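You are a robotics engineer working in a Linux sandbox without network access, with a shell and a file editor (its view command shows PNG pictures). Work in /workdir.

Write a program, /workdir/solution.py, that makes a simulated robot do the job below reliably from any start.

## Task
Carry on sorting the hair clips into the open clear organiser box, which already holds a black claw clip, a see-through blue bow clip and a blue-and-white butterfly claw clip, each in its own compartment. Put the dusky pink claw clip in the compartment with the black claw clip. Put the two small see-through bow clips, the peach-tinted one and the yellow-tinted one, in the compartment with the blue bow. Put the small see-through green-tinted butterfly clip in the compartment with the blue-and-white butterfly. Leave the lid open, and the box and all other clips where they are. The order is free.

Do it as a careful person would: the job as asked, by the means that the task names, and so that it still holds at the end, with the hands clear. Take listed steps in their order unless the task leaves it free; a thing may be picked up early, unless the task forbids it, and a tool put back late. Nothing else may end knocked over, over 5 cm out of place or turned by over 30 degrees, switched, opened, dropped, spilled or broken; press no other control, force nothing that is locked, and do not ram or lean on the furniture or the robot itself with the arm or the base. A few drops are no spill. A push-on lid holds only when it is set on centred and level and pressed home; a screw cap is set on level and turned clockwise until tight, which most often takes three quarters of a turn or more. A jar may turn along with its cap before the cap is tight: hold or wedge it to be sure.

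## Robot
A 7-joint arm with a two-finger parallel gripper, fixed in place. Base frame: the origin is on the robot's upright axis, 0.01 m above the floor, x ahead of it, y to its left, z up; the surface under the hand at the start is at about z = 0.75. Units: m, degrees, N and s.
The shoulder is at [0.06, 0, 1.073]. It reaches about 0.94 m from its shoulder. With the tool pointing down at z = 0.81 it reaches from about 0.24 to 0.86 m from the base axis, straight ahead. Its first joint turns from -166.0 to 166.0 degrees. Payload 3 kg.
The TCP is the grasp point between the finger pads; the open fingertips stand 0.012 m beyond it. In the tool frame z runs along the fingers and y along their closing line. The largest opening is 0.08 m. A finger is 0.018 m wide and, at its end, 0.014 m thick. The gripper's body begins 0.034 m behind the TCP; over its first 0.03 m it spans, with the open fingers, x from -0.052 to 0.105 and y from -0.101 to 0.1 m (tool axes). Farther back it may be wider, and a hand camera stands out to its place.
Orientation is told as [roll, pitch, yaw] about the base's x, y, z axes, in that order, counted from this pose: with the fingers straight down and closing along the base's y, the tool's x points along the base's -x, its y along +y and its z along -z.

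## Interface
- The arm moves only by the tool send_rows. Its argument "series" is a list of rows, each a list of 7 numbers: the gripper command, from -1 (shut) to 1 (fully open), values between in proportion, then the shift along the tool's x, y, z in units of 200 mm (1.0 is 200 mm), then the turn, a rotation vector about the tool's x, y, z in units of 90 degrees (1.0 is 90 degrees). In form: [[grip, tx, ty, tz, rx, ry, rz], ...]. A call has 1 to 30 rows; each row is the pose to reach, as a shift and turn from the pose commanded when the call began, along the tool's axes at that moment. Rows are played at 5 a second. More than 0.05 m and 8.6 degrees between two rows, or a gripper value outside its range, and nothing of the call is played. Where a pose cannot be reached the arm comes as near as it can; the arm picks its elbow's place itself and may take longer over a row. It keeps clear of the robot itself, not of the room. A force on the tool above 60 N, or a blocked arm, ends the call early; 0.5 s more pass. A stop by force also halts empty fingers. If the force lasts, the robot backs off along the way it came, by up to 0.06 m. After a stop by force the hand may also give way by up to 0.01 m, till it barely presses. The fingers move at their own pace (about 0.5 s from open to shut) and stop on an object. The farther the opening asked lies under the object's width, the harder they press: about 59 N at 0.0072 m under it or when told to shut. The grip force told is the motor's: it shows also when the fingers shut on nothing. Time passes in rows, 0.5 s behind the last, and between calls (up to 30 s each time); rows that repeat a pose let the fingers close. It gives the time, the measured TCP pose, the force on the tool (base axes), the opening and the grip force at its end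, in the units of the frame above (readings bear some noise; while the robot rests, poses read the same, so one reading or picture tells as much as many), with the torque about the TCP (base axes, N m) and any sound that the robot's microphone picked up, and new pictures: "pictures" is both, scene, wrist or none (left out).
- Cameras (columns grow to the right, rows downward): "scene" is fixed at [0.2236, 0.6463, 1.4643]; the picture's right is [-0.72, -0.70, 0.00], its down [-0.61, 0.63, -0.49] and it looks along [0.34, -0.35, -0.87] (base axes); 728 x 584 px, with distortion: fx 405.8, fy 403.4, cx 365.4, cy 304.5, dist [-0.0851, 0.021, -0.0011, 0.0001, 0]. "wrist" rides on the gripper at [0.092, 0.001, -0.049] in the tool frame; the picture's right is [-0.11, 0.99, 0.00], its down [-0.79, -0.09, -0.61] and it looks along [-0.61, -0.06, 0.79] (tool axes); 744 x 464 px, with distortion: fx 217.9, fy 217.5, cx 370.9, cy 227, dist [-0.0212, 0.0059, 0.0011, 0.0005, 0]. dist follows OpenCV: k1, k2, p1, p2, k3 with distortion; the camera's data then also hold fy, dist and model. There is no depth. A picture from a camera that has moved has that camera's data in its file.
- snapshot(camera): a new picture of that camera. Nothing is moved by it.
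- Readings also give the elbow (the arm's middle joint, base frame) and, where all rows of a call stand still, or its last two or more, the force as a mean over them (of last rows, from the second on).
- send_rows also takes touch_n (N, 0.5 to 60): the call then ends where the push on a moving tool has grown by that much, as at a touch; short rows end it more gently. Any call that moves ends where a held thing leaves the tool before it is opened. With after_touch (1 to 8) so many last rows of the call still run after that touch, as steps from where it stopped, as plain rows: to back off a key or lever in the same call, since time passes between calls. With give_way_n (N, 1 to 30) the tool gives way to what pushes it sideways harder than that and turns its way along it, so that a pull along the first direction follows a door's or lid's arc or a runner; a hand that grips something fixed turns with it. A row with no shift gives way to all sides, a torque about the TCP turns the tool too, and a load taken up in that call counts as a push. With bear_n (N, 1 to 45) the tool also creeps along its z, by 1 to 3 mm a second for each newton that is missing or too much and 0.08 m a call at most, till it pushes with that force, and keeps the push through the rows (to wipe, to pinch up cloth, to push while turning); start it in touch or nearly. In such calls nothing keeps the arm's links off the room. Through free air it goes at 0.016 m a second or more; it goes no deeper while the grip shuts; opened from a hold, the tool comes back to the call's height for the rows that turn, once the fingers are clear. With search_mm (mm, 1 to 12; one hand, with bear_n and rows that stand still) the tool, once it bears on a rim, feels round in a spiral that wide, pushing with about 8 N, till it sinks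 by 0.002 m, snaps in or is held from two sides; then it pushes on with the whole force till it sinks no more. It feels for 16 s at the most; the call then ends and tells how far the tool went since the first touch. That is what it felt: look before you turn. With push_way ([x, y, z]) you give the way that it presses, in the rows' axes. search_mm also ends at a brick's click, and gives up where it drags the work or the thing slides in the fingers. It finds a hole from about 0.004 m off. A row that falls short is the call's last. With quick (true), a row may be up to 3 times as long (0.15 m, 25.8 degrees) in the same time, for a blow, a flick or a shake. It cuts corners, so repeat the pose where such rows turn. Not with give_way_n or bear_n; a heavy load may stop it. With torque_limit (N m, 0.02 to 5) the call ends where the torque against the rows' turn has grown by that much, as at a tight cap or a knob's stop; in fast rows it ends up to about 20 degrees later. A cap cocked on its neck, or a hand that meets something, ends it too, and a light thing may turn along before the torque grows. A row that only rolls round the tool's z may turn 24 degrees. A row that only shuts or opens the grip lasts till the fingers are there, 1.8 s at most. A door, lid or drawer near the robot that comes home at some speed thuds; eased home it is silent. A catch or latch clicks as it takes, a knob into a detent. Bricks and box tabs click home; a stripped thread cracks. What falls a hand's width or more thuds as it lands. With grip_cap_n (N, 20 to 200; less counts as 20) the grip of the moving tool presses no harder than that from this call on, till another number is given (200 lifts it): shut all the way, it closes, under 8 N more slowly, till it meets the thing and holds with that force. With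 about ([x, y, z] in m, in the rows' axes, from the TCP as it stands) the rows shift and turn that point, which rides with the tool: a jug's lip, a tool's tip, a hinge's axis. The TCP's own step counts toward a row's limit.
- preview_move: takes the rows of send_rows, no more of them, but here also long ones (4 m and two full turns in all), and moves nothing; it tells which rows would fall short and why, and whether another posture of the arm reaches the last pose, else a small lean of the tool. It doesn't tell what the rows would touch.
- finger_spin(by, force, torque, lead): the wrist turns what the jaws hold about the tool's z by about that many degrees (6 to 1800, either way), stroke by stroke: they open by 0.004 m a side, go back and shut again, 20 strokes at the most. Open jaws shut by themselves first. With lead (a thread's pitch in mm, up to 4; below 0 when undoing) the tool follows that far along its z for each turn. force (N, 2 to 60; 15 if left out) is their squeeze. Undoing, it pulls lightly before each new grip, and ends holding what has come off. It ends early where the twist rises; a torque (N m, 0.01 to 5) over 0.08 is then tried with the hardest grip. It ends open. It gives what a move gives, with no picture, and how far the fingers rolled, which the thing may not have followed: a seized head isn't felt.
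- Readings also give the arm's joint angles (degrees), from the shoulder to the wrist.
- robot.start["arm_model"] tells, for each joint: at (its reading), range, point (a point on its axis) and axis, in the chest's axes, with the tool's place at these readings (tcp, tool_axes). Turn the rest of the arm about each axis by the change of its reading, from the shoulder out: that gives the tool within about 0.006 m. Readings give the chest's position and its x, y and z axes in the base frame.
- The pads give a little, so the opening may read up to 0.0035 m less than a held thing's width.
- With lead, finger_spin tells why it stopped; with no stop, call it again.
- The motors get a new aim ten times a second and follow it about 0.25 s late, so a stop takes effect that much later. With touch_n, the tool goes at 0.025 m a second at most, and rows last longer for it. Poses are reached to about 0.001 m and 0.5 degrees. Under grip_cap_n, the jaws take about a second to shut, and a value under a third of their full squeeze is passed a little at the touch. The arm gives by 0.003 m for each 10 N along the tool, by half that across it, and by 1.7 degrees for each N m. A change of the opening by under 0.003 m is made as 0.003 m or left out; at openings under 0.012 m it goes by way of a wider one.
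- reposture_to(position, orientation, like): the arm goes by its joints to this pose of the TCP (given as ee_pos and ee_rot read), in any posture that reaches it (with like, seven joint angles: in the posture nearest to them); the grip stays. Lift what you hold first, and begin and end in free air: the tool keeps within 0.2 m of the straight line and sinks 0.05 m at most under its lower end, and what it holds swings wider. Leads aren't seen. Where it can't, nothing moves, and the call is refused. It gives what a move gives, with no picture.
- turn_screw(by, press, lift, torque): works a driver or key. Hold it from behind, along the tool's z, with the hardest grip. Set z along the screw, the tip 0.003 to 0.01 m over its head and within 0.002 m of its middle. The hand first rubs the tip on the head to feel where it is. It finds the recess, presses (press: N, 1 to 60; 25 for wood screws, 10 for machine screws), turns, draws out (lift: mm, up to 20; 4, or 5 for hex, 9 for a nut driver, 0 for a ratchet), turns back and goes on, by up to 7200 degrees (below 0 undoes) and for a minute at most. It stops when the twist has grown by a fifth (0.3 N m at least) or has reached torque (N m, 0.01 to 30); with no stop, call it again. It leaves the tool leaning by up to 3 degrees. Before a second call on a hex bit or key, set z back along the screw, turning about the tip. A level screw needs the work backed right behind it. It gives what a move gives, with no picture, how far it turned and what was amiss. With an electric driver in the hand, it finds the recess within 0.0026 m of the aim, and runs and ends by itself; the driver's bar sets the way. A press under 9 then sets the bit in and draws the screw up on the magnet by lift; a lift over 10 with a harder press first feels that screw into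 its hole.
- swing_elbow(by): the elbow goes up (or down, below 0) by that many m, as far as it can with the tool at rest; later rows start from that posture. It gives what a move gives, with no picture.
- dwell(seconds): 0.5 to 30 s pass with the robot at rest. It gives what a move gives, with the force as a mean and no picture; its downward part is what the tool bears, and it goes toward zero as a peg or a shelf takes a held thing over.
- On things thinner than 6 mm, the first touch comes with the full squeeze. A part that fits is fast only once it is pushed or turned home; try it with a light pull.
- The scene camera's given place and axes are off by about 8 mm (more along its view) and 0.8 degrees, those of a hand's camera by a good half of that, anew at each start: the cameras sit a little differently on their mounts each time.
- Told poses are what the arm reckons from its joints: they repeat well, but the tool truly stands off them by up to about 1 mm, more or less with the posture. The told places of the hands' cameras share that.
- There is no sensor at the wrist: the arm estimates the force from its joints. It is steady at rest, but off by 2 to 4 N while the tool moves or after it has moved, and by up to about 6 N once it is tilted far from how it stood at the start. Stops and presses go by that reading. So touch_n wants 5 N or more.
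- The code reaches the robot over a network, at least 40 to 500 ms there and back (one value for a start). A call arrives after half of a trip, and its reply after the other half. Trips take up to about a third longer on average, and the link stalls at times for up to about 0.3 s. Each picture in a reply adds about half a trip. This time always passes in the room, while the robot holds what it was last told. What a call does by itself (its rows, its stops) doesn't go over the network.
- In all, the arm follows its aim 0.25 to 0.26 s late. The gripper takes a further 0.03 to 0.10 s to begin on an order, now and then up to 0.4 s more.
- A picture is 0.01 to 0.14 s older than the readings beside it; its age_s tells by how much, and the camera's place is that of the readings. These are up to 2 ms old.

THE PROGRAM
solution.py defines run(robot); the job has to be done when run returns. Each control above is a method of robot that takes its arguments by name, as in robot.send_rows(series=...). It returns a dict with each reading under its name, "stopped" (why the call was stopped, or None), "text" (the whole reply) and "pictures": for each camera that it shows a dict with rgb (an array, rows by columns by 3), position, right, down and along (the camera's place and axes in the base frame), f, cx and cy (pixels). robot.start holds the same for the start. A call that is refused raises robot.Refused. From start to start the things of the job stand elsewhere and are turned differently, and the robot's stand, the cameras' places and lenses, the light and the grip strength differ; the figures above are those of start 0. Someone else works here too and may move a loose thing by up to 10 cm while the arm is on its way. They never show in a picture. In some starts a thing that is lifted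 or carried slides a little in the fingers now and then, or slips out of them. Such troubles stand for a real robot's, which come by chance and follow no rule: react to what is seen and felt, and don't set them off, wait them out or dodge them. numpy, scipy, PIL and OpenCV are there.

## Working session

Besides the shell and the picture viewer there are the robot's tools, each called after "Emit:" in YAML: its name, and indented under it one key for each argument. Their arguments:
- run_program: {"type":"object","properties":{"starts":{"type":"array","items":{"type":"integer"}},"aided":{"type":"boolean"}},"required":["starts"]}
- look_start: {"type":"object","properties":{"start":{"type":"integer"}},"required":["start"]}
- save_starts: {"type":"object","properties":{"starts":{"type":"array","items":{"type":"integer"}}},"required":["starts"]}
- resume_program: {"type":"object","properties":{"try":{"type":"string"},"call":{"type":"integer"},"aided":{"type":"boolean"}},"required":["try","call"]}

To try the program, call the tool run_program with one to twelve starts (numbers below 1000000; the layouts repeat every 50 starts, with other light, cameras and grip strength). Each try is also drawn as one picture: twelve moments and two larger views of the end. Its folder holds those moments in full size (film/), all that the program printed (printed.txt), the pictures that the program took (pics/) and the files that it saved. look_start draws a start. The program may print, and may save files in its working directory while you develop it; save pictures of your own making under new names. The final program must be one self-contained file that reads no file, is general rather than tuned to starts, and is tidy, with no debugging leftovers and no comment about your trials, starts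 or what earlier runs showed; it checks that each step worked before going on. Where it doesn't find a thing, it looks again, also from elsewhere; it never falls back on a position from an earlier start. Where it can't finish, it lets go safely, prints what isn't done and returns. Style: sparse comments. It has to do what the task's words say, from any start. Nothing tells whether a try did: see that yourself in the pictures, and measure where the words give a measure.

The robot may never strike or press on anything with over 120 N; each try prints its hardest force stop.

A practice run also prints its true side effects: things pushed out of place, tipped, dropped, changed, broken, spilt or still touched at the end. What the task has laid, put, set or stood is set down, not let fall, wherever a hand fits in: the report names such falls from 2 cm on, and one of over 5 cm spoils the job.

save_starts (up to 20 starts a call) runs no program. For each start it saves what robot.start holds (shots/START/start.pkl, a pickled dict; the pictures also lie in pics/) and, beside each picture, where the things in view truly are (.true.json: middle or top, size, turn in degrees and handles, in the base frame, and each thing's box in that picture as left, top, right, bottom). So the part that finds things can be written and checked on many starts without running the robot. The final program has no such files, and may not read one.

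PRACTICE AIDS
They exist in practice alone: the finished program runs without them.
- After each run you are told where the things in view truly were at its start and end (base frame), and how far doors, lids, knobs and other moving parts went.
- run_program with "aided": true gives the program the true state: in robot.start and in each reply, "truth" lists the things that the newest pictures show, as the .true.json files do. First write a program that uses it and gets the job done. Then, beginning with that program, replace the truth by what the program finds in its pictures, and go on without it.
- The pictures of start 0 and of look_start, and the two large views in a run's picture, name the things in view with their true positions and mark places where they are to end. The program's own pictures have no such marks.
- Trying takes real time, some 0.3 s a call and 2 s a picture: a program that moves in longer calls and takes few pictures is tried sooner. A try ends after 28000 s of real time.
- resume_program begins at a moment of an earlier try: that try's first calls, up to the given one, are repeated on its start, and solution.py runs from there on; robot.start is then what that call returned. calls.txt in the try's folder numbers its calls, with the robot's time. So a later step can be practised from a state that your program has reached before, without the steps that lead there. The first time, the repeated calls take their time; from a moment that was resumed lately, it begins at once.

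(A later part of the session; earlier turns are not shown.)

View /workdir/dev/m.png

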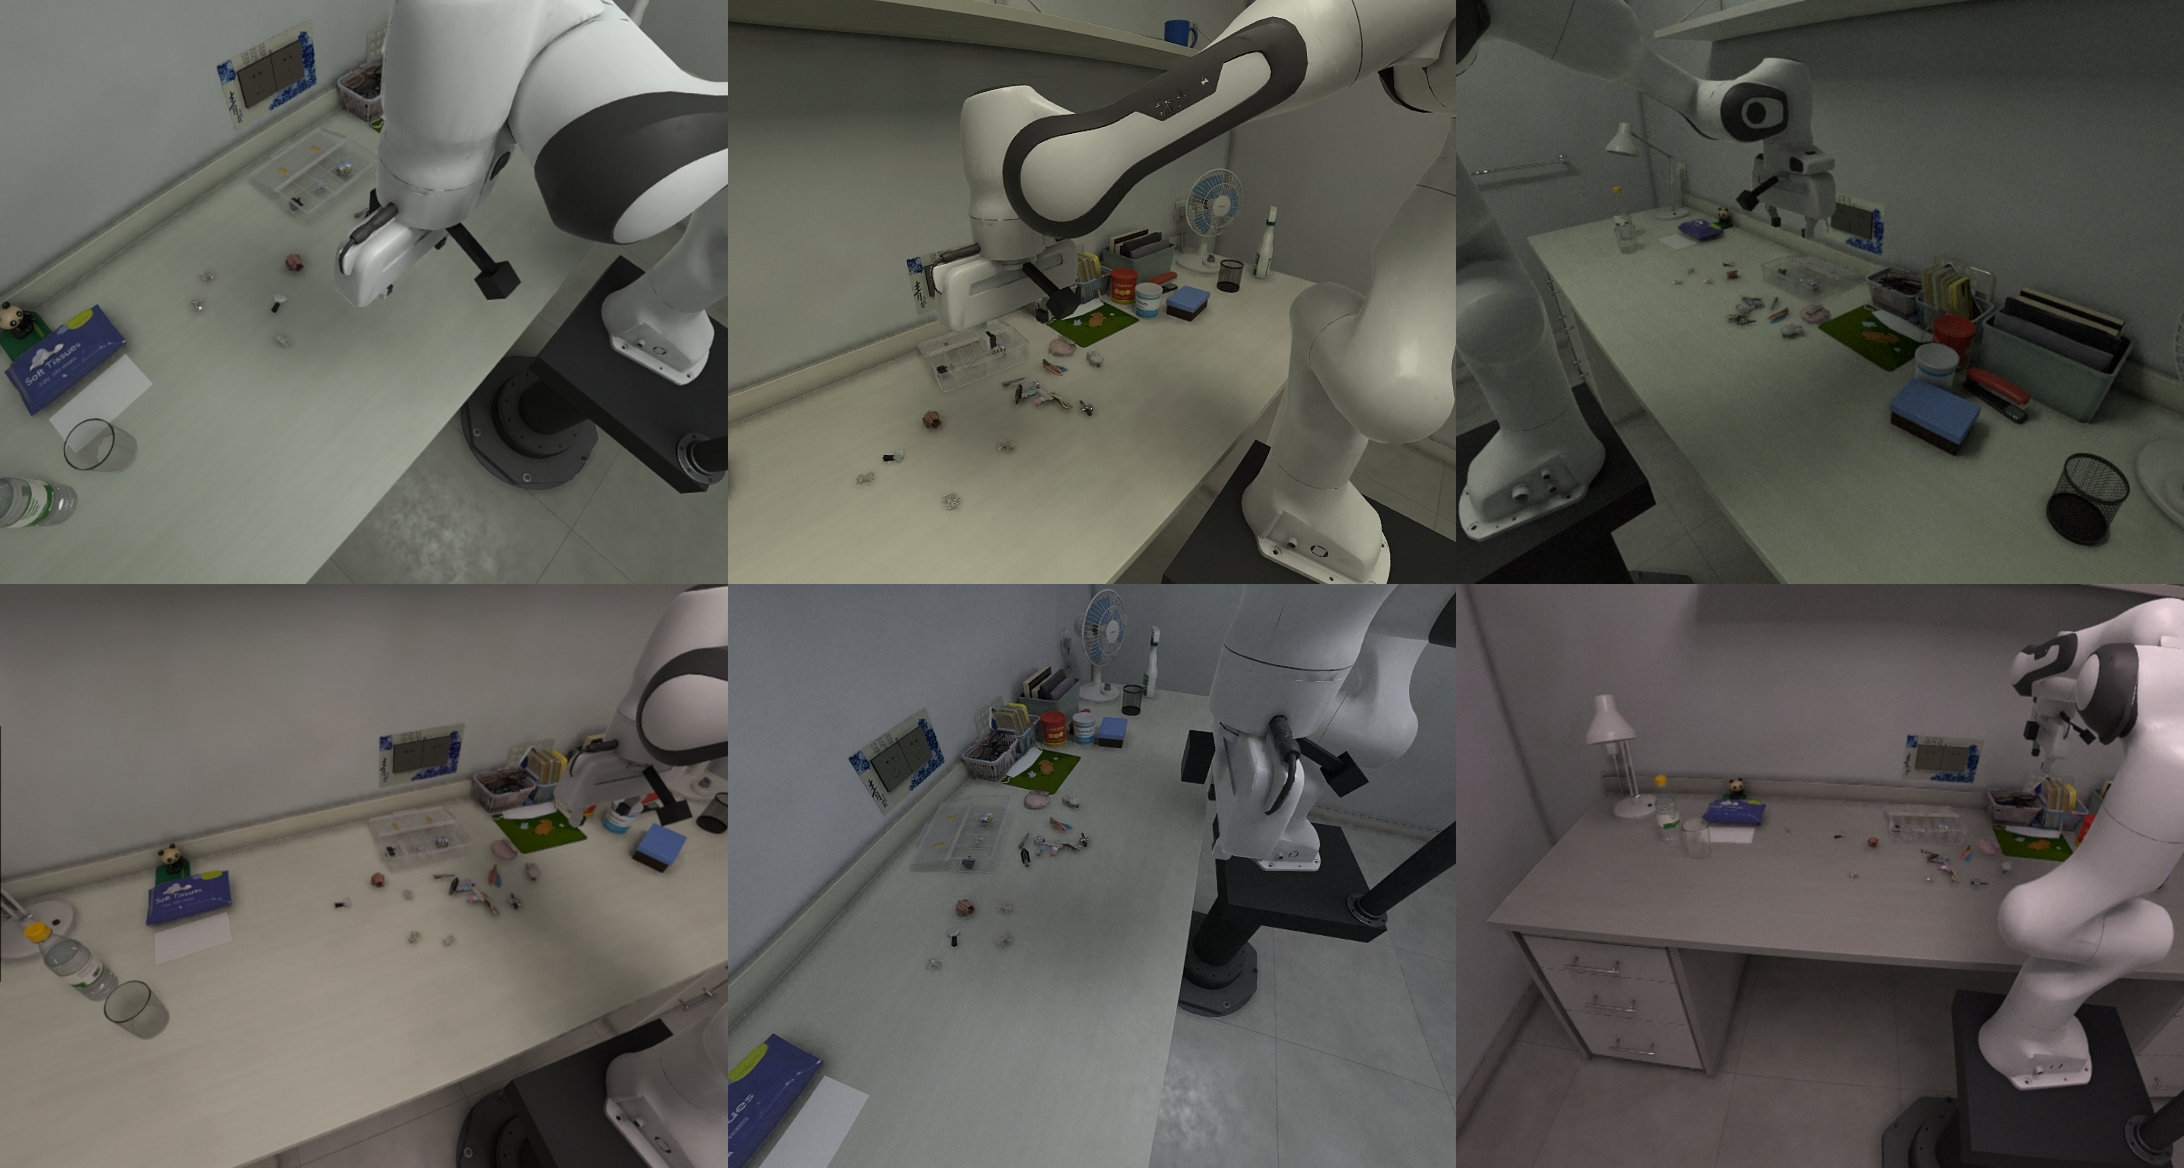

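```bash
cd /workdir; cat > dev/summ.py <<'E'
import json,pickle,sys,numpy as np
def load(s):
    d=pickle.load(open(f'shots/{s}/start.pkl','rb'))
    T={}
    for c in('scene','wrist'):
        for t in json.load(open(f'shots/{s}/pics/000_{c}.true.json'))['things']: T[t['name']]=t
    return d,T
if __name__=='__main__':
  names=set()
  for s in range(30):
    d,T=load(s); names|=set(T)
    def pol(n):
        if n not in T: return '    -    '
        p=T[n].get('centre',T[n].get('top')); x,y=p[0]-.06,p[1]
        return f'{np.hypot(x,y):.2f}@{np.degrees(np.arctan2(y,x)):4.0f}'
    e=d['ee_pos']
    b=T.get('organiser box first compartment',{})
    print(f'{s:2d} ee {np.degrees(np.arctan2(e[1],e[0]-.06)):4.0f}',*[pol(n) for n in ['organiser box first compartment','organiser box fifth compartment','pink claw hair clip','peach bow hair clip','yellow bow hair clip','green butterfly hair clip']],'boxyaw',b.get('yaw'),'clawyaw',T.get('pink claw hair clip',{}).get('yaw'),'z',b.get('top',[0,0,0])[2],'f',d['pictures']['wrist']['f'], 'scdir %.0f'%np.degrees(np.arctan2(*d['pictures']['scene']['along'][1::-1])))
  print(sorted(names))
E
python3 dev/summ.py
```

```text
 0 ee   56 0.75@  24 0.71@  13 0.72@  35 0.89@  39 0.90@  43 0.72@  49 boxyaw -88.0 clawyaw -25.0 z 0.753 f 217.9 scdir -46
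 1 ee   34 0.75@  17 0.70@   6 0.68@  27 0.56@  42 0.50@  28 0.73@  39 boxyaw -101.0 clawyaw -18.0 z 0.764 f 221.9 scdir -46
 2 ee   -8 0.80@  23 0.76@  13 0.75@  33 0.70@  38 0.70@  46 0.78@  45 boxyaw -88.0 clawyaw -27.0 z 0.759 f 243.6 scdir 47
 3 ee    4 0.73@  19 0.69@   7 0.69@  26 0.61@  24 0.51@  33 0.45@  27 boxyaw -92.0 clawyaw -27.0 z 0.757 f 224.9 scdir -18
 4 ee   56 0.74@  18 0.73@   7 0.76@  28 0.68@  30 0.70@  36 0.84@  36 boxyaw -80.0 clawyaw -31.0 z 0.755 f 298.6 scdir -78
 5 ee  -96 0.75@ -71 0.74@ -82 0.71@ -63 0.60@ -52 0.52@ -73     -     boxyaw -171.0 clawyaw -99.0 z 0.768 f 239.7 scdir -80
 6 ee  -17 0.70@  12 0.68@  -1 0.67@  20 0.47@  18 0.55@  14 0.75@  28 boxyaw -91.0 clawyaw -23.0 z 0.766 f 286.7 scdir -56
 7 ee   59 0.66@  13 0.71@   1 0.61@  23 0.53@  27 0.70@  31 0.80@  35 boxyaw -65.0 clawyaw -24.0 z 0.771 f 283.9 scdir 49
 8 ee  -37 0.71@   5 0.71@  -7 0.65@  15 0.44@  16 0.71@  15 0.68@  26 boxyaw -88.0 clawyaw -22.0 z 0.757 f 217.8 scdir 95
 9 ee   39 0.78@  18 0.77@   7 0.75@  28 0.81@  30 0.54@  18 0.69@  30 boxyaw -80.0 clawyaw -18.0 z 0.76 f 264.5 scdir 47
10 ee  -17 0.73@  22 0.71@  10 0.71@  33 0.62@  37 0.61@  46 0.76@  47 boxyaw -82.0 clawyaw -21.0 z 0.761 f 249.9 scdir -43
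11 ee   73 0.77@  25     -     0.73@  38 0.62@  35 0.53@  38 0.66@  31 boxyaw -98.0 clawyaw -12.0 z 0.765 f 251.8 scdir 75
12 ee  -18 0.75@  19 0.71@   7 0.70@  29 0.66@  38 0.64@  34 0.79@  37 boxyaw -93.0 clawyaw -16.0 z 0.754 f 339.5 scdir -28
13 ee   52 0.78@  31 0.75@  20 0.74@  42 0.62@  41 0.91@  52 0.84@  48 boxyaw -77.0 clawyaw -18.0 z 0.771 f 237.5 scdir 2
14 ee   68 0.77@  22 0.71@  11 0.69@  33 0.64@  34 0.87@  43 0.77@  44 boxyaw -96.0 clawyaw -34.0 z 0.756 f 224.7 scdir -79
15 ee  -76 0.75@ -70 0.73@ -82 0.72@ -57 0.76@ -47 0.45@ -88 0.54@ -55 boxyaw -173.0 clawyaw -114.0 z 0.772 f 272.1 scdir -71
16 ee  -17 0.74@  26     -     0.70@  38 0.65@  30 0.43@  31 0.57@  43 boxyaw -97.0 clawyaw -16.0 z 0.758 f 265.1 scdir -64
17 ee   67 0.75@  31 0.72@  19 0.75@  42 0.59@  44 0.90@  47 0.76@  53 boxyaw -79.0 clawyaw -14.0 z 0.763 f 222.0 scdir -94
18 ee   25 0.79@  41 0.84@  30 0.75@  50 0.59@  33 0.62@  64 0.84@  62 boxyaw -38.0 clawyaw 10.0 z 0.77 f 246.7 scdir -13
19 ee   65 0.73@  21 0.66@  10 0.67@  33 0.58@  37 0.55@  28 0.79@  43 boxyaw -100.0 clawyaw -29.0 z 0.77 f 196.2 scdir -94
20 ee  -60 0.78@ -25 0.73@ -36 0.73@ -17 0.73@  -2 0.69@ -22 0.67@ -13 boxyaw -137.0 clawyaw -70.0 z 0.768 f 277.4 scdir -71
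21 ee  -59 0.77@ -33 0.77@ -44 0.71@ -24 0.66@ -22 0.66@ -28 0.47@ -44 boxyaw -129.0 clawyaw -68.0 z 0.761 f 239.3 scdir -106
22 ee  -27 0.80@ -25 0.75@ -36 0.73@ -16 0.65@ -13 0.56@ -15 0.89@  -6 boxyaw -139.0 clawyaw -71.0 z 0.758 f 269.9 scdir 35
23 ee    8 0.76@  10 0.74@  -1 0.69@  19 0.68@  35 0.60@  32 0.77@  31 boxyaw -94.0 clawyaw -15.0 z 0.769 f 237.5 scdir -36
24 ee   57 0.72@  19 0.68@   7 0.71@  30 0.49@  25 0.89@  40 0.84@  42 boxyaw -92.0 clawyaw -20.0 z 0.766 f 237.2 scdir -102
25 ee   42 0.77@  29 0.72@  18 0.75@  38 0.70@  50 0.90@  45 0.66@  41 boxyaw -88.0 clawyaw -16.0 z 0.764 f 263.4 scdir -36
26 ee   36 0.64@  -1 0.69@ -13 0.60@   8 0.58@  26 0.72@  29 0.65@  16 boxyaw -78.0 clawyaw -17.0 z 0.769 f 228.3 scdir 46
27 ee  -63 0.75@ -65 0.72@ -77 0.72@ -55 0.61@ -49 0.60@ -42 0.79@ -50 boxyaw -171.0 clawyaw -102.0 z 0.757 f 251.1 scdir 112
28 ee   20 0.71@   0 0.69@ -12 0.63@  11 0.55@  29 0.41@  12 0.76@  21 boxyaw -104.0 clawyaw -28.0 z 0.753 f 226.8 scdir -66
29 ee   69 0.76@  13 0.74@   2 0.69@  20 0.76@  18 0.60@  36 0.59@  23 boxyaw -88.0 clawyaw -32.0 z 0.756 f 209.8 scdir -94
['black flat hair clip', 'black flat hair clip jaw', 'blue flat hair clip', 'blue flat hair clip jaw', 'blue gift box lid', 'blue star hair clip', 'blue star hair clip jaw', 'clear shell hair clip', 'cotton bud tub', 'cotton bud tub lid', 'cream spotted bow hair clip', 'cream spotted bow hair clip jaw', 'frosted flat hair clip jaw', 'green butterfly hair clip', 'lid', 'lilac flower hair clip', 'long pale pink hair clip', 'organiser box fifth compartment', 'organiser box first compartment', 'organiser box third compartment', 'peach bow hair clip', 'pink bear hair clip', 'pink claw hair clip', 'pink claw hair clip jaw', 'pink flat hair clip', 'pink flat hair clip jaw', 'pink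 plush', 'pink plush hair clip', 'pink plush hair clip jaw', 'silver bow hair clip', 'tumbler', 'water bottle', 'white plush rabbit', 'yellow bow hair clip']
```

```bash
cd /workdir; cat > dev/base0.py <<'E'
import numpy as np, cv2, pickle, time, os
from scipy.spatial.transform import Rotation as Rot
DOWN=np.diag([-1.,1.,-1.])
SH=np.array([.06,0,1.073])
def rz(a): return Rot.from_euler('z',a,degrees=True).as_matrix()
def ry(a): return Rot.from_euler('y',a,degrees=True).as_matrix()
def rx(a): return Rot.from_euler('x',a,degrees=True).as_matrix()
def az(p): return np.degrees(np.arctan2(p[1],p[0]-.06))
def orient(p,spin,lean=0):
    return rz(az(p))@ry(-lean)@rz(spin)@DOWN
class Arm:
    def __init__(s,robot):
        s.r=robot; s.grip=1; s.take(robot.start); s.log=[]
        w=robot.start['pictures']['wrist']
        s.cp=s.R.T@(w['position']-s.p); s.cR=s.R.T@np.array([w['right'],w['down'],w['along']]).T
    def take(s,o):
        s.o=o; s.p=np.array(o['ee_pos']); s.R=Rot.from_euler('xyz',o['ee_rot'],degrees=True).as_matrix()@DOWN
        return o
    def rows(s,p,R,step=.04,turn=8):
        d=s.R.T@(np.array(p)-s.p); rv=Rot.from_matrix(s.R.T@R).as_rotvec(degrees=True)
        n=int(max(1,np.ceil(np.linalg.norm(d)/step),np.ceil(np.linalg.norm(rv)/turn)))
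        return [[s.grip,*(d*k/n/.2),*(rv*k/n/90)] for k in range(1,n+1)]
    def go(s,p,R=None,step=.04,**kw):
        R=s.R if R is None else R
        while True:
            rows=s.rows(p,R,step)
            o=s.take(s.r.send_rows(series=[[float(x) for x in r] for r in rows[:30]],**kw))
            if len(rows)<=30 or o['stopped']: break
        e=np.linalg.norm(s.p-p)
        if e>.002 or o['stopped']: print('short',np.round(s.p-p,4),o['stopped'],o['joint angles'])
        return o
    def shot(s,tag,cam='wrist'):
        o=s.r.snapshot(camera=cam)
        pic=dict(o['pictures'][cam]); pic['tag']=tag; pic['truth']=o.get('truth'); pic['p']=s.p; pic['R']=s.R; pic['cam']=cam
        s.log.append(pic); return pic
    def save(s):
        pickle.dump(s.log,open('log.pkl','wb'))
E
cat > dev/ex1.py <<'E'
def run(robot):
    print(os.getcwd(), os.listdir('.'), os.path.exists('/workdir/dev'))
    a=Arm(robot)
    print(type(robot.start['truth']), str(robot.start['truth'])[:300])
    tr=robot.start['truth']
    if isinstance(tr,dict): tr=tr.get('things',tr)
    T={t['name']:t for t in tr}
    box=np.array(T['organiser box third compartment']['top'])
    u=(box-SH)*[1,1,0]; u/=np.linalg.norm(u)
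    p=box-.12*u+[0,0,.18]
    a.go(p,orient(p,0)); a.shot('box0'); print(a.o['text'])
    p=box-.03*u+[0,0,.10]
    a.go(p,orient(p,0)); a.shot('box1')
    p=box+[0,0,.10]
    a.go(p,orient(p,-90)); a.shot('box2'); a.shot('s','scene')
    p=box-.15*u+[0,0,.10]
    a.go(p,orient(p,-170,35));a.go(p,orient(p,-180,35)); a.shot('box3')
    p=box-.07*u+[0,0,.06]
    a.go(p,orient(p,-180,35)); a.shot('box4'); a.shot('s','scene')
    for n in ['pink claw hair clip','clear shell hair clip','green butterfly hair clip','peach bow hair clip','yellow bow hair clip']:
        c=np.array(T[n]['centre']); R=orient(c,-180,35)
        p=c+[0,0,.13]-R@a.cp
        a.go(p+[0,0,.02],R); a.go(p,R); a.shot(n)
    a.shot('s','scene')
    c=np.array(T['yellow bow hair clip']['centre'])
    for lean in (30,35,40,45,50):
        o=robot.preview_move(series=[[float(x) for x in a.rows(c,orient(c,-180,lean))[-1]]])
        print(lean,o)
    a.save()
E
cat dev/base0.py dev/ex1.py > solution.py
```

```text
(no output)
```

Emit:
run_program:
  starts: [0]
  aided: true

```text
start 0: the program ran to its end; ended at 28 s after 34 calls; force stops 0; side effects: clip blue tipped; picture: runs/003_start0/film.png
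truly, at the start (base frame, m): pink claw hair clip middle [0.647, 0.412, 0.756], turned -25.0 degrees; organiser box first compartment top [0.749, 0.305, 0.753], turned -88.0 degrees; peach bow hair clip middle [0.755, 0.561, 0.757], turned -103.0 degrees; organiser box third compartment top [0.752, 0.23, 0.753], turned -88.0 degrees; green butterfly hair clip middle [0.531, 0.542, 0.757], turned -171.0 degrees; organiser box fifth compartment top [0.755, 0.155, 0.753], turned -88.0 degrees; yellow bow hair clip middle [0.715, 0.615, 0.757], turned 143.0 degrees; clear shell hair clip middle [0.601, 0.497, 0.757], turned -66.0 degrees; pink claw hair clip jaw middle [0.648, 0.415, 0.77], turned to -0.0 degrees (shut 0.0, open 52.0)
truly, at the end (base frame, m): pink claw hair clip middle [0.647, 0.412, 0.756], turned -25.0 degrees; organiser box first compartment top [0.758, 0.336, 0.753], turned -94.0 degrees; peach bow hair clip middle [0.755, 0.561, 0.757], turned -103.0 degrees; green butterfly hair clip middle [0.531, 0.542, 0.757], turned -171.0 degrees; organiser box fifth compartment top [0.748, 0.187, 0.753], turned -94.0 degrees; yellow bow hair clip middle [0.715, 0.615, 0.757], turned 143.0 degrees; clear shell hair clip middle [0.601, 0.497, 0.757], turned -66.0 degrees; clear shell hair clip jaw middle [0.6, 0.5, 0.751], turned to -0.0 degrees (shut 0.0, open 24.0); pink claw hair clip jaw middle [0.648, 0.415, 0.77], turned to -0.0 degrees (shut 0.0, open 52.0); yellow bow hair clip jaw middle [0.714, 0.614, 0.751], turned to -0.0 degrees (shut 0.0, open 24.0); black claw hair clip middle [0.775, 0.333, 0.759], turned -96.0 degrees; black flat hair clip jaw middle [0.612, 0.223, 0.765], turned to -0.0 degrees (shut 0.0, open 26.0); black flat hair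 clip middle [0.617, 0.218, 0.76], turned -38.0 degrees; blue bow hair clip middle [0.779, 0.262, 0.765], turned -127.0 degrees; clear organiser box middle [0.748, 0.243, 0.778], turned -94.0 degrees; frosted flat hair clip jaw middle [0.648, 0.208, 0.756], turned to -0.0 degrees (shut 0.0, open 26.0)
truly, parts that move: pink claw hair clip jaw turns from 0 (shut) to 52 (open) degrees: -0 at the start, -0 to -0 on the way, -0 at the end; black flat hair clip jaw turns from 0 (shut) to 26 (open) degrees: -0 at the start, -0 to -0 on the way, -0 at the end; frosted flat hair clip jaw turns from 0 (shut) to 26 (open) degrees: -0 at the start, -0 to -0 on the way, -0 at the end; pink flat hair clip jaw turns from 0 (shut) to 26 (open) degrees: -0 at the start, -0 to -0 on the way, -0 at the end; blue star hair clip jaw turns from 0 (shut) to 24 (open) degrees: -0 at the start, -0 to -0 on the way, -0 at the end; blue butterfly claw hair clip jaw turns from 0 (shut) to 52 (open) degrees: -0 at the start, -0 to -0 on the way, -0 at the end; black claw hair clip jaw turns from 0 (shut) to 52 (open) degrees: -0 at the start, -0 to -0 on the way, -0 at the end; yellow box handle turns from 0 (shut) to 90 (open) degrees: 0.3 at the start, 0.3 to 0.3 on the way, 0.3 at the end
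 'size': [0.036, 0.09], 'yaw': -94.0}, {'name': 'peach bow hair clip', 'centre': [0.755, 0.561, 0.757], 'size': [0.03, 0.026, 0.01], 'yaw': -103.0, 'tilt': 0, 'foot_top_z': [0.752, 0.762]}, {'name': 'green butterfly hair clip', 'centre': [0.531, 0.542, 0.757], 'size': [0.032, 0.022, 0.01], 'yaw': -171.0, 'tilt': 0, 'foot_top_z': [0.752, 0.762]}, {'name': 'organiser box fifth compartment', 'top': [0.748, 0.187, 0.753], 'size': [0.036, 0.09], 'yaw': -94.0}, {'name': 'yellow bow hair clip', 'centre': [0.715, 0.615, 0.757], 'size': [0.033, 0.025, 0.01], 'yaw': 143.0, 'tilt': 0, 'foot_top_z': [0.752, 0.762]}, {'name': 'clear shell hair clip', 'centre': [0.601, 0.497, 0.757], 'size': [0.04, 0.031, 0.01], 'yaw': -66.0, 'tilt': 0, 'foot_top_z': [0.752, 0.762]}, {'name': 'clear shell hair clip jaw', 'centre': [0.6, 0.5, 0.751], 'handles': [[0.594, 0.513, 0.75]], 'moves': 'turns', 'axis': [0.92, 0.4, 0.0], 'pivot': [0.597, 0.506, 0.753], 'now': -0.0, 'shut_open': [0.0, 24.0]}, {'name': 'pink claw hair clip jaw', 'centre': [0.648, 0.415, 0.77], 'handles': [[0.654, 0.427, 0.766]], 'moves': 'turns', 'axis': [-0.91, 0.42, -0.03], 'pivot': [0.649, 0.418, 0.761], 'now': -0.0, 'shut_open': [0.0, 52.0]}, {'name': 'yellow bow hair clip jaw', 'centre': [0.714, 0.614, 0.751], 'handles': [[0.723, 0.607, 0.75]], 'moves': 'turns', 'axis': [-0.6, -0.8, 0.0], 'pivot': [0.718, 0.611, 0.753], 'now': -0.0, 'shut_open': [0.0, 24.0]}, {'name': 'black claw hair clip', 'centre': [0.775, 0.333, 0.759], 'size': [0.03, 0.011, 0.029], 'yaw': -96.0, 'tilt': 97, 'foot_top_z': [0.751, 0.766]}, {'name': 'black flat hair clip jaw', 'centre': [0.612, 0.223, 0.765], 'handles': [[0.596, 0.237, 0.772]], 'moves': 'turns', 'axis': [-0.54, -0.78, 0.33], 'pivot': [0.603, 0.23, 0.767], 'now': -0.0, 'shut_open': [0.0, 26.0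]}, {'name': 'black flat hair clip', 'centre': [0.617, 0.218, 0.76], 'size': [0.064, 0.021, 0.002], 'yaw': -38.0, 'tilt': 22, 'foot_top_z': [0.75, 0.77]}, {'name': 'blue bow hair clip', 'centre': [0.779, 0.262, 0.765], 'size': [0.041, 0.03, 0.011], 'yaw': -127.0, 'tilt': 40, 'foot_top_z': [0.747, 0.783]}, {'name': 'clear organiser box', 'centre': [0.748, 0.243, 0.778], 'size': [0.23, 0.106, 0.055], 'yaw': -94.0, 'tilt': 0, 'foot_top_z': [0.75, 0.805]}, {'name': 'frosted flat hair clip jaw', 'centre': [0.648, 0.208, 0.756], 'handles': [[0.651, 0.23, 0.759]], 'moves': 'turns', 'axis': [-0.99, 0.14, 0.0], 'pivot': [0.649, 0.22, 0.755], 'now': -0.0, 'shut_open': [0.0, 26.0]}], 'pictures': {}}
```

```bash
cd /workdir; ls -la runs/003_start0 runs/003_start0/pics | head -60; cut -c1-600 runs/003_start0/printed.txt | head -50; head -20 runs/003_start0/calls.txt | cut -c1-200
```

```text
runs/003_start0:
total 14920
drwxr-xr-x 4 agent agent     4096 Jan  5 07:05 .
drwxr-xr-x 3 agent agent     4096 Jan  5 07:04 ..
-rw-r--r-- 1 agent agent      666 Jan  1  1970 calls.txt
drwxr-xr-x 2 agent agent     4096 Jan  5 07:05 film
-rw-r--r-- 1 agent agent  1000385 Jan  1  1970 film.png
-rw-r--r-- 1 agent agent 14226287 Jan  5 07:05 log.pkl
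drwxr-xr-x 2 agent agent     4096 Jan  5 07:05 pics
-rw-r--r-- 1 agent agent    16627 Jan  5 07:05 printed.txt
-rw-r--r-- 1 agent agent     3181 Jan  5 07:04 solution.py

runs/003_start0/pics:
total 5804
drwxr-xr-x 2 agent agent   4096 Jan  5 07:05 .
drwxr-xr-x 4 agent agent   4096 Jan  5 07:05 ..
-rw-r--r-- 1 agent agent    274 Jan  1  1970 000_scene.json
-rw-r--r-- 1 agent agent 466651 Jan  1  1970 000_scene.png
-rw-r--r-- 1 agent agent    275 Jan  1  1970 000_wrist.json
-rw-r--r-- 1 agent agent 371395 Jan  1  1970 000_wrist.png
-rw-r--r-- 1 agent agent    276 Jan  1  1970 002_wrist.json
-rw-r--r-- 1 agent agent 400944 Jan  1  1970 002_wrist.png
-rw-r--r-- 1 agent agent    274 Jan  1  1970 004_wrist.json
-rw-r--r-- 1 agent agent 399527 Jan  1  1970 004_wrist.png
-rw-r--r-- 1 agent agent    277 Jan  1  1970 007_wrist.json
-rw-r--r-- 1 agent agent 365889 Jan  1  1970 007_wrist.png
-rw-r--r-- 1 agent agent    275 Jan  1  1970 008_scene.json
-rw-r--r-- 1 agent agent 470739 Jan  1  1970 008_scene.png
-rw-r--r-- 1 agent agent    278 Jan  1  1970 011_wrist.json
-rw-r--r-- 1 agent agent 377105 Jan  1  1970 011_wrist.png
-rw-r--r-- 1 agent agent    280 Jan  1  1970 014_wrist.json
-rw-r--r-- 1 agent agent 375471 Jan  1  1970 014_wrist.png
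-rw-r--r-- 1 agent agent    275 Jan  1  1970 015_scene.json
-rw-r--r-- 1 agent agent 472489 Jan  1  1970 015_scene.png
-rw-r--r-- 1 agent agent    279 Jan  1  1970 018_wrist.json
-rw-r--r-- 1 agent agent 350905 Jan  1  1970 018_wrist.png
-rw-r--r-- 1 agent agent    278 Jan  1  1970 022_wrist.json
-rw-r--r-- 1 agent agent 325975 Jan  1  1970 022_wrist.png
-rw-r--r-- 1 agent agent    279 Jan  1  1970 025_wrist.json
-rw-r--r-- 1 agent agent 325254 Jan  1  1970 025_wrist.png
-rw-r--r-- 1 agent agent    274 Jan  1  1970 029_wrist.json
-rw-r--r-- 1 agent agent 331060 Jan  1  1970 029_wrist.png
-rw-r--r-- 1 agent agent    278 Jan  1  1970 032_wrist.json
-rw-r--r-- 1 agent agent 332642 Jan  1  1970 032_wrist.png
-rw-r--r-- 1 agent agent    275 Jan  1  1970 033_scene.json
-rw-r--r-- 1 agent agent 482683 Jan  1  1970 033_scene.png
/workdir/runs/003_start0 ['.link', 'solution.py', 'printed.txt', 'pics'] True
<class 'list'> [{'name': 'pink claw hair clip', 'centre': [0.647, 0.412, 0.756], 'size': [0.037, 0.016, 0.032], 'yaw': -25.0, 'tilt': 104, 'foot_top_z': [0.744, 0.768]}, {'name': 'organiser box first compartment', 'top': [0.749, 0.305, 0.753], 'size': [0.036, 0.09], 'yaw': -88.0}, {'name': 'peach bow hair clip', '
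clock: 2.8
ee_pos: [0.6387, 0.1918, 0.9329]
ee_rot: [0.0, 0.3, 18.4]
wrist_force: [-0.7, 1.1, -0.9]
wrist_torque: [-0.02, 0.03, -0.08]
width: 0.0799
grip_force: 0.0
joint angles: [31.0, 20.5, -13.4, 112.9, 6.4, 47.5, -4.3]
elbow: [0.229, 0.0791, 1.341]
joints allow a turn about the tool's z of: [150.0, -240.0]
chest position: [0.0, 0.0001, 1.073]
chest axes: [[1.0, 0.0, 0.0], [0.0, 1.0, 0.0], [0.0, 0.0, 1.0]]
short [-0.1055 -0.0122 -0.0096] None [35.4, 71.0, 23.1, 45.5, 147.1, -32.8, 15.2]
short [-0.1046 -0.0125  0.0097] None [35.3, 71.7, 23.6, 44.4, 146.9, -33.3, 14.8]
short [-0.0662 -0.062  -0.0086] None [39.3, 71.6, 11.6, 41.4, 164.8, -32.9, 5.9]
short [-0.0654 -0.0609  0.0112] None [39.4, 72.4, 11.9, 39.9, 164.6, -33.6, 5.7]
30 {'stopped': None, 'text': 'would fall short: row 1 (row 1: joint 5, 6 at its end (1 is at the shoulder); short by 0.146 m and 5.0 degrees; no clear posture reaches the last pose from here)', 'would fall short': 'row 1 (row 1: joint 5, 6 at its end (1 is at the shoulder); short by 0.146 m and 5.0 degrees; no clear posture reaches the last pose from here)', 'truth': [{'name': 'pink claw hair clip', 'centre': [0.647, 0.412, 0.756], 'size': [0.037, 0.016, 0.032], 'yaw': -25.0, 'tilt': 104, 'foot_top_z': [0.744, 0.768]}, {'name': 'organiser box first compartment', 'top': [0.758, 0.336, 0.753], '
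35 {'stopped': None, 'text': 'would fall short: row 1 (row 1: joint 5, 6 at its end (1 is at the shoulder); short by 0.146 m and 1.0 degrees; no clear posture reaches the last pose from here)', 'would fall short': 'row 1 (row 1: joint 5, 6 at its end (1 is at the shoulder); short by 0.146 m and 1.0 degrees; no clear posture reaches the last pose from here)', 'truth': [{'name': 'pink claw hair clip', 'centre': [0.647, 0.412, 0.756], 'size': [0.037, 0.016, 0.032], 'yaw': -25.0, 'tilt': 104, 'foot_top_z': [0.744, 0.768]}, {'name': 'organiser box first compartment', 'top': [0.758, 0.336, 0.753], '
40 {'stopped': None, 'text': 'would fall short: row 1 (row 1: joint 5, 6 at its end (1 is at the shoulder); short by 0.145 m and 4.0 degrees; no clear posture reaches the last pose from here)', 'would fall short': 'row 1 (row 1: joint 5, 6 at its end (1 is at the shoulder); short by 0.145 m and 4.0 degrees; no clear posture reaches the last pose from here)', 'truth': [{'name': 'pink claw hair clip', 'centre': [0.647, 0.412, 0.756], 'size': [0.037, 0.016, 0.032], 'yaw': -25.0, 'tilt': 104, 'foot_top_z': [0.744, 0.768]}, {'name': 'organiser box first compartment', 'top': [0.758, 0.336, 0.753], '
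45 {'stopped': None, 'text': 'would fall short: row 1 (row 1: joint 5, 6 at its end (1 is at the shoulder); short by 0.144 m and 10.0 degrees; no clear posture reaches the last pose from here)', 'would fall short': 'row 1 (row 1: joint 5, 6 at its end (1 is at the shoulder); short by 0.144 m and 10.0 degrees; no clear posture reaches the last pose from here)', 'truth': [{'name': 'pink claw hair clip', 'centre': [0.647, 0.412, 0.756], 'size': [0.037, 0.016, 0.032], 'yaw': -25.0, 'tilt': 104, 'foot_top_z': [0.744, 0.768]}, {'name': 'organiser box first compartment', 'top': [0.758, 0.336, 0.753],
50 {'stopped': None, 'text': 'would fall short: row 1 (row 1: joint 5, 6 at its end (1 is at the shoulder); short by 0.137 m and 13.0 degrees; no clear posture reaches the last pose from here)', 'would fall short': 'row 1 (row 1: joint 5, 6 at its end (1 is at the shoulder); short by 0.137 m and 13.0 degrees; no clear posture reaches the last pose from here)', 'truth': [{'name': 'pink claw hair clip', 'centre': [0.647, 0.412, 0.756], 'size': [0.037, 0.016, 0.032], 'yaw': -25.0, 'tilt': 104, 'foot_top_z': [0.744, 0.768]}, {'name': 'organiser box first compartment', 'top': [0.758, 0.336, 0.753],
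1 2.8 s send_rows
2 3.0 s snapshot
3 4.6 s send_rows
4 4.7 s snapshot
5 7.9 s send_rows
6 8.0 s snapshot
7 8.2 s snapshot
8 11.2 s send_rows
9 12.3 s send_rows
10 12.5 s snapshot
11 13.8 s send_rows
12 13.9 s snapshot
13 14.2 s snapshot
14 15.9 s send_rows
15 16.9 s send_rows
16 17.1 s snapshot
17 18.8 s send_rows
18 19.8 s send_rows
19 19.9 s snapshot
20 21.2 s send_rows
```

View /workdir/runs/003_start0/film.png

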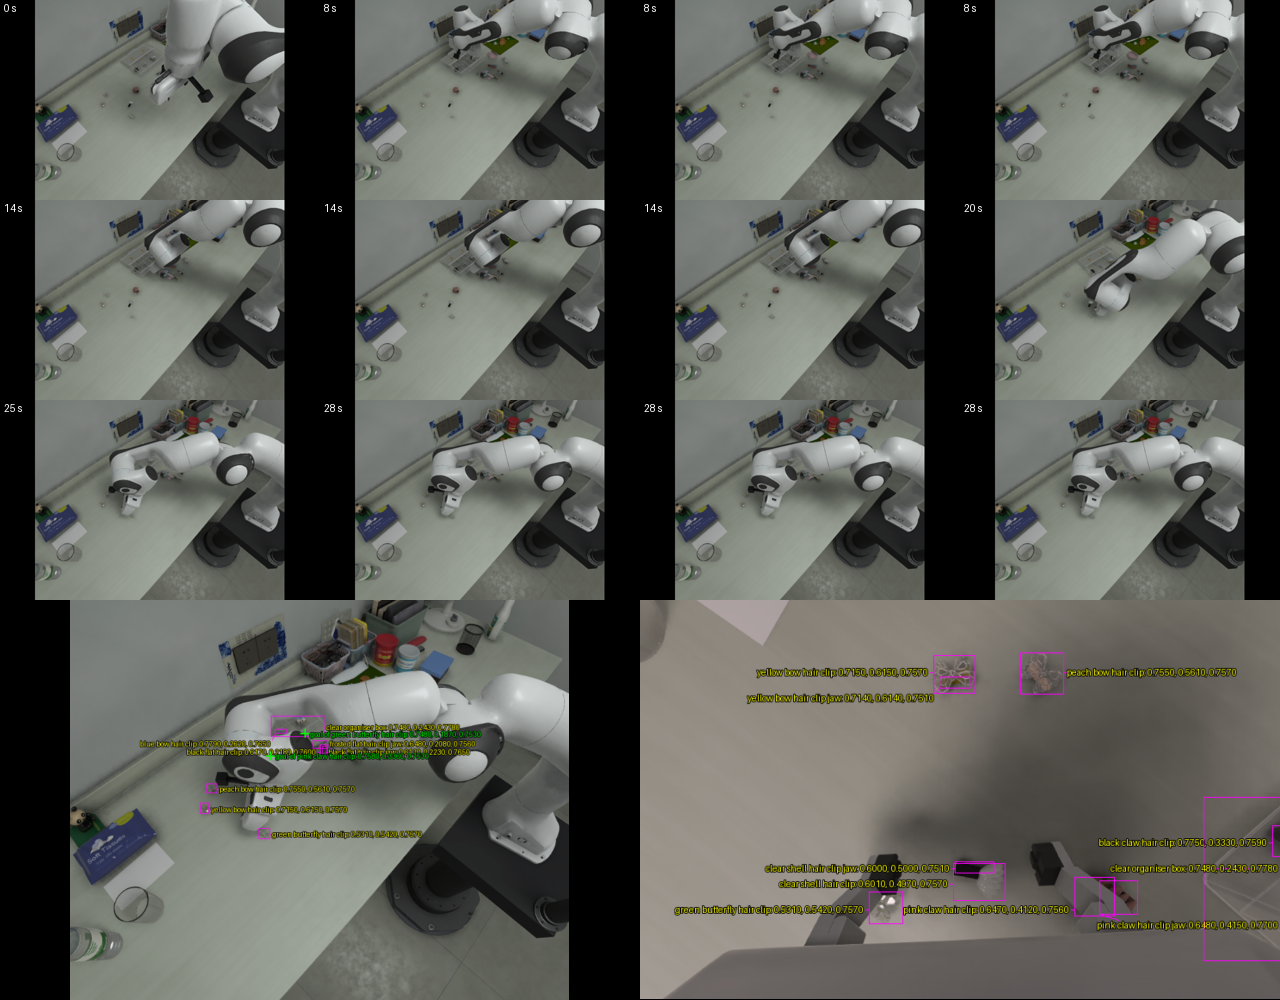

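```bash
cd /workdir; python3 -c "
import cv2,numpy as np
ims=[cv2.imread(f'runs/003_start0/pics/{s:03d}_wrist.png') for s in (2,4,7,11)]
cv2.imwrite('dev/m.png',np.vstack([np.hstack(ims[:2]),np.hstack(ims[2:])]))
ims=[cv2.imread(f'runs/003_start0/pics/{s:03d}_wrist.png') for s in (18,22,25,32)]
c=[i[227-60:227+60,371-60:371+60] for i in ims[:3]]+[ims[3][25:145,305:425],ims[3][25:145,405:525]]
cv2.imwrite('dev/m2.png',cv2.resize(np.hstack(c),None,fx=3,fy=3,interpolation=cv2.INTER_CUBIC))
"
```

```text
(no output)
```

View /workdir/dev/m.png

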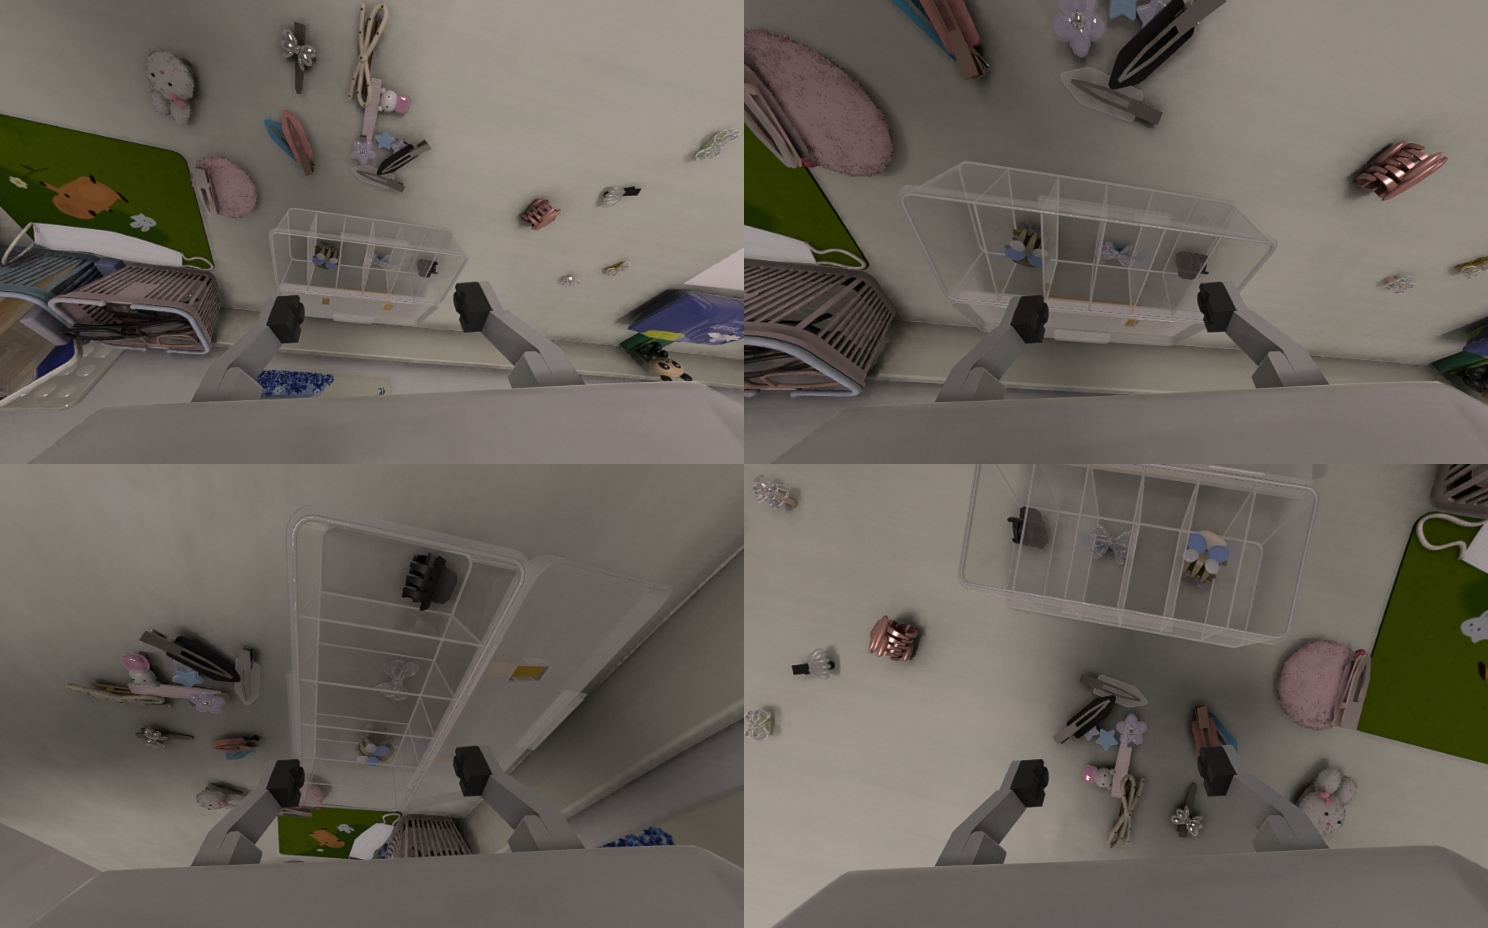

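View /workdir/dev/m2.png

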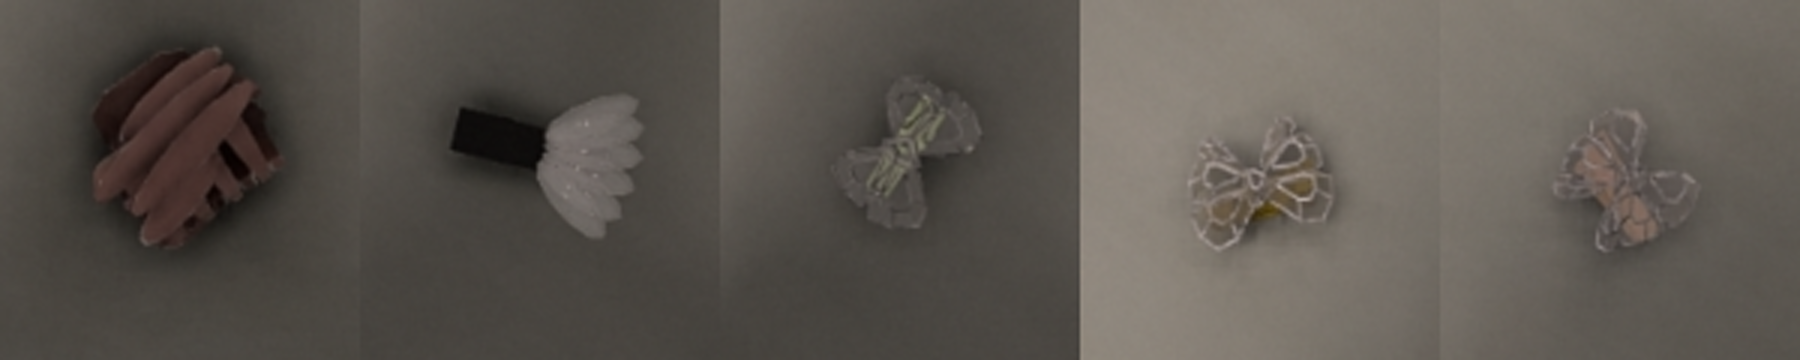

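```bash
cd /workdir; cat >> dev/base0.py <<'E'
def stretch(p,lean):
    a=np.radians(lean); r=np.hypot(p[0]-.06,p[1])
    return np.hypot(r-.207*np.sin(a)-.088*np.cos(a), p[2]+.207*np.cos(a)-.088*np.sin(a)-1.073)
def minlean(p,L=.71):
    ls=np.arange(0,50,.5); s=np.array([stretch(p,l) for l in ls])
    return ls[np.argmax(s<=L)] if (s<=L).any() else ls[s.argmin()]
def truth(o):
    return {t['name']:t for t in o['truth']}
E
cat > dev/ex2.py <<'E'
def run(robot):
    a=Arm(robot)
    T=truth(robot.start)
    b=T['organiser box first compartment']; y=np.radians(b['yaw'])
    U=np.array([np.cos(y),np.sin(y),0]); V=np.array([-U[1],U[0],0]); Z=np.array([0,0,1.])
    box=np.array(b['top'])+.09375*U
    def view(p,spin,tag,extra=0):
        a.go(p,orient(p,spin,minlean(p)+extra)); a.shot(tag)
    a.go(np.r_[a.p[:2],1.05])
    view(box-.15*V+.22*Z,0,'a')
    view(box-.15*V+.16*Z,-90,'b')
    view(box-.02*V+.11*Z-.04*U,-90,'c')
    view(box-.02*V+.11*Z+.04*U,-90,'d')
    view(box-.02*V+.13*Z,-180,'e',8)
    view(box-.02*V+.12*Z,-90,'f')
    view(box-.02*V+.12*Z,0,'g')
    view(box-.02*V+.11*Z+.02*U,90,'h')
    view(box-.02*V+.11*Z-.07*U,90,'i')
    a.save()
E
cat dev/base0.py dev/ex2.py > solution.py
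```

```text
(no output)
```

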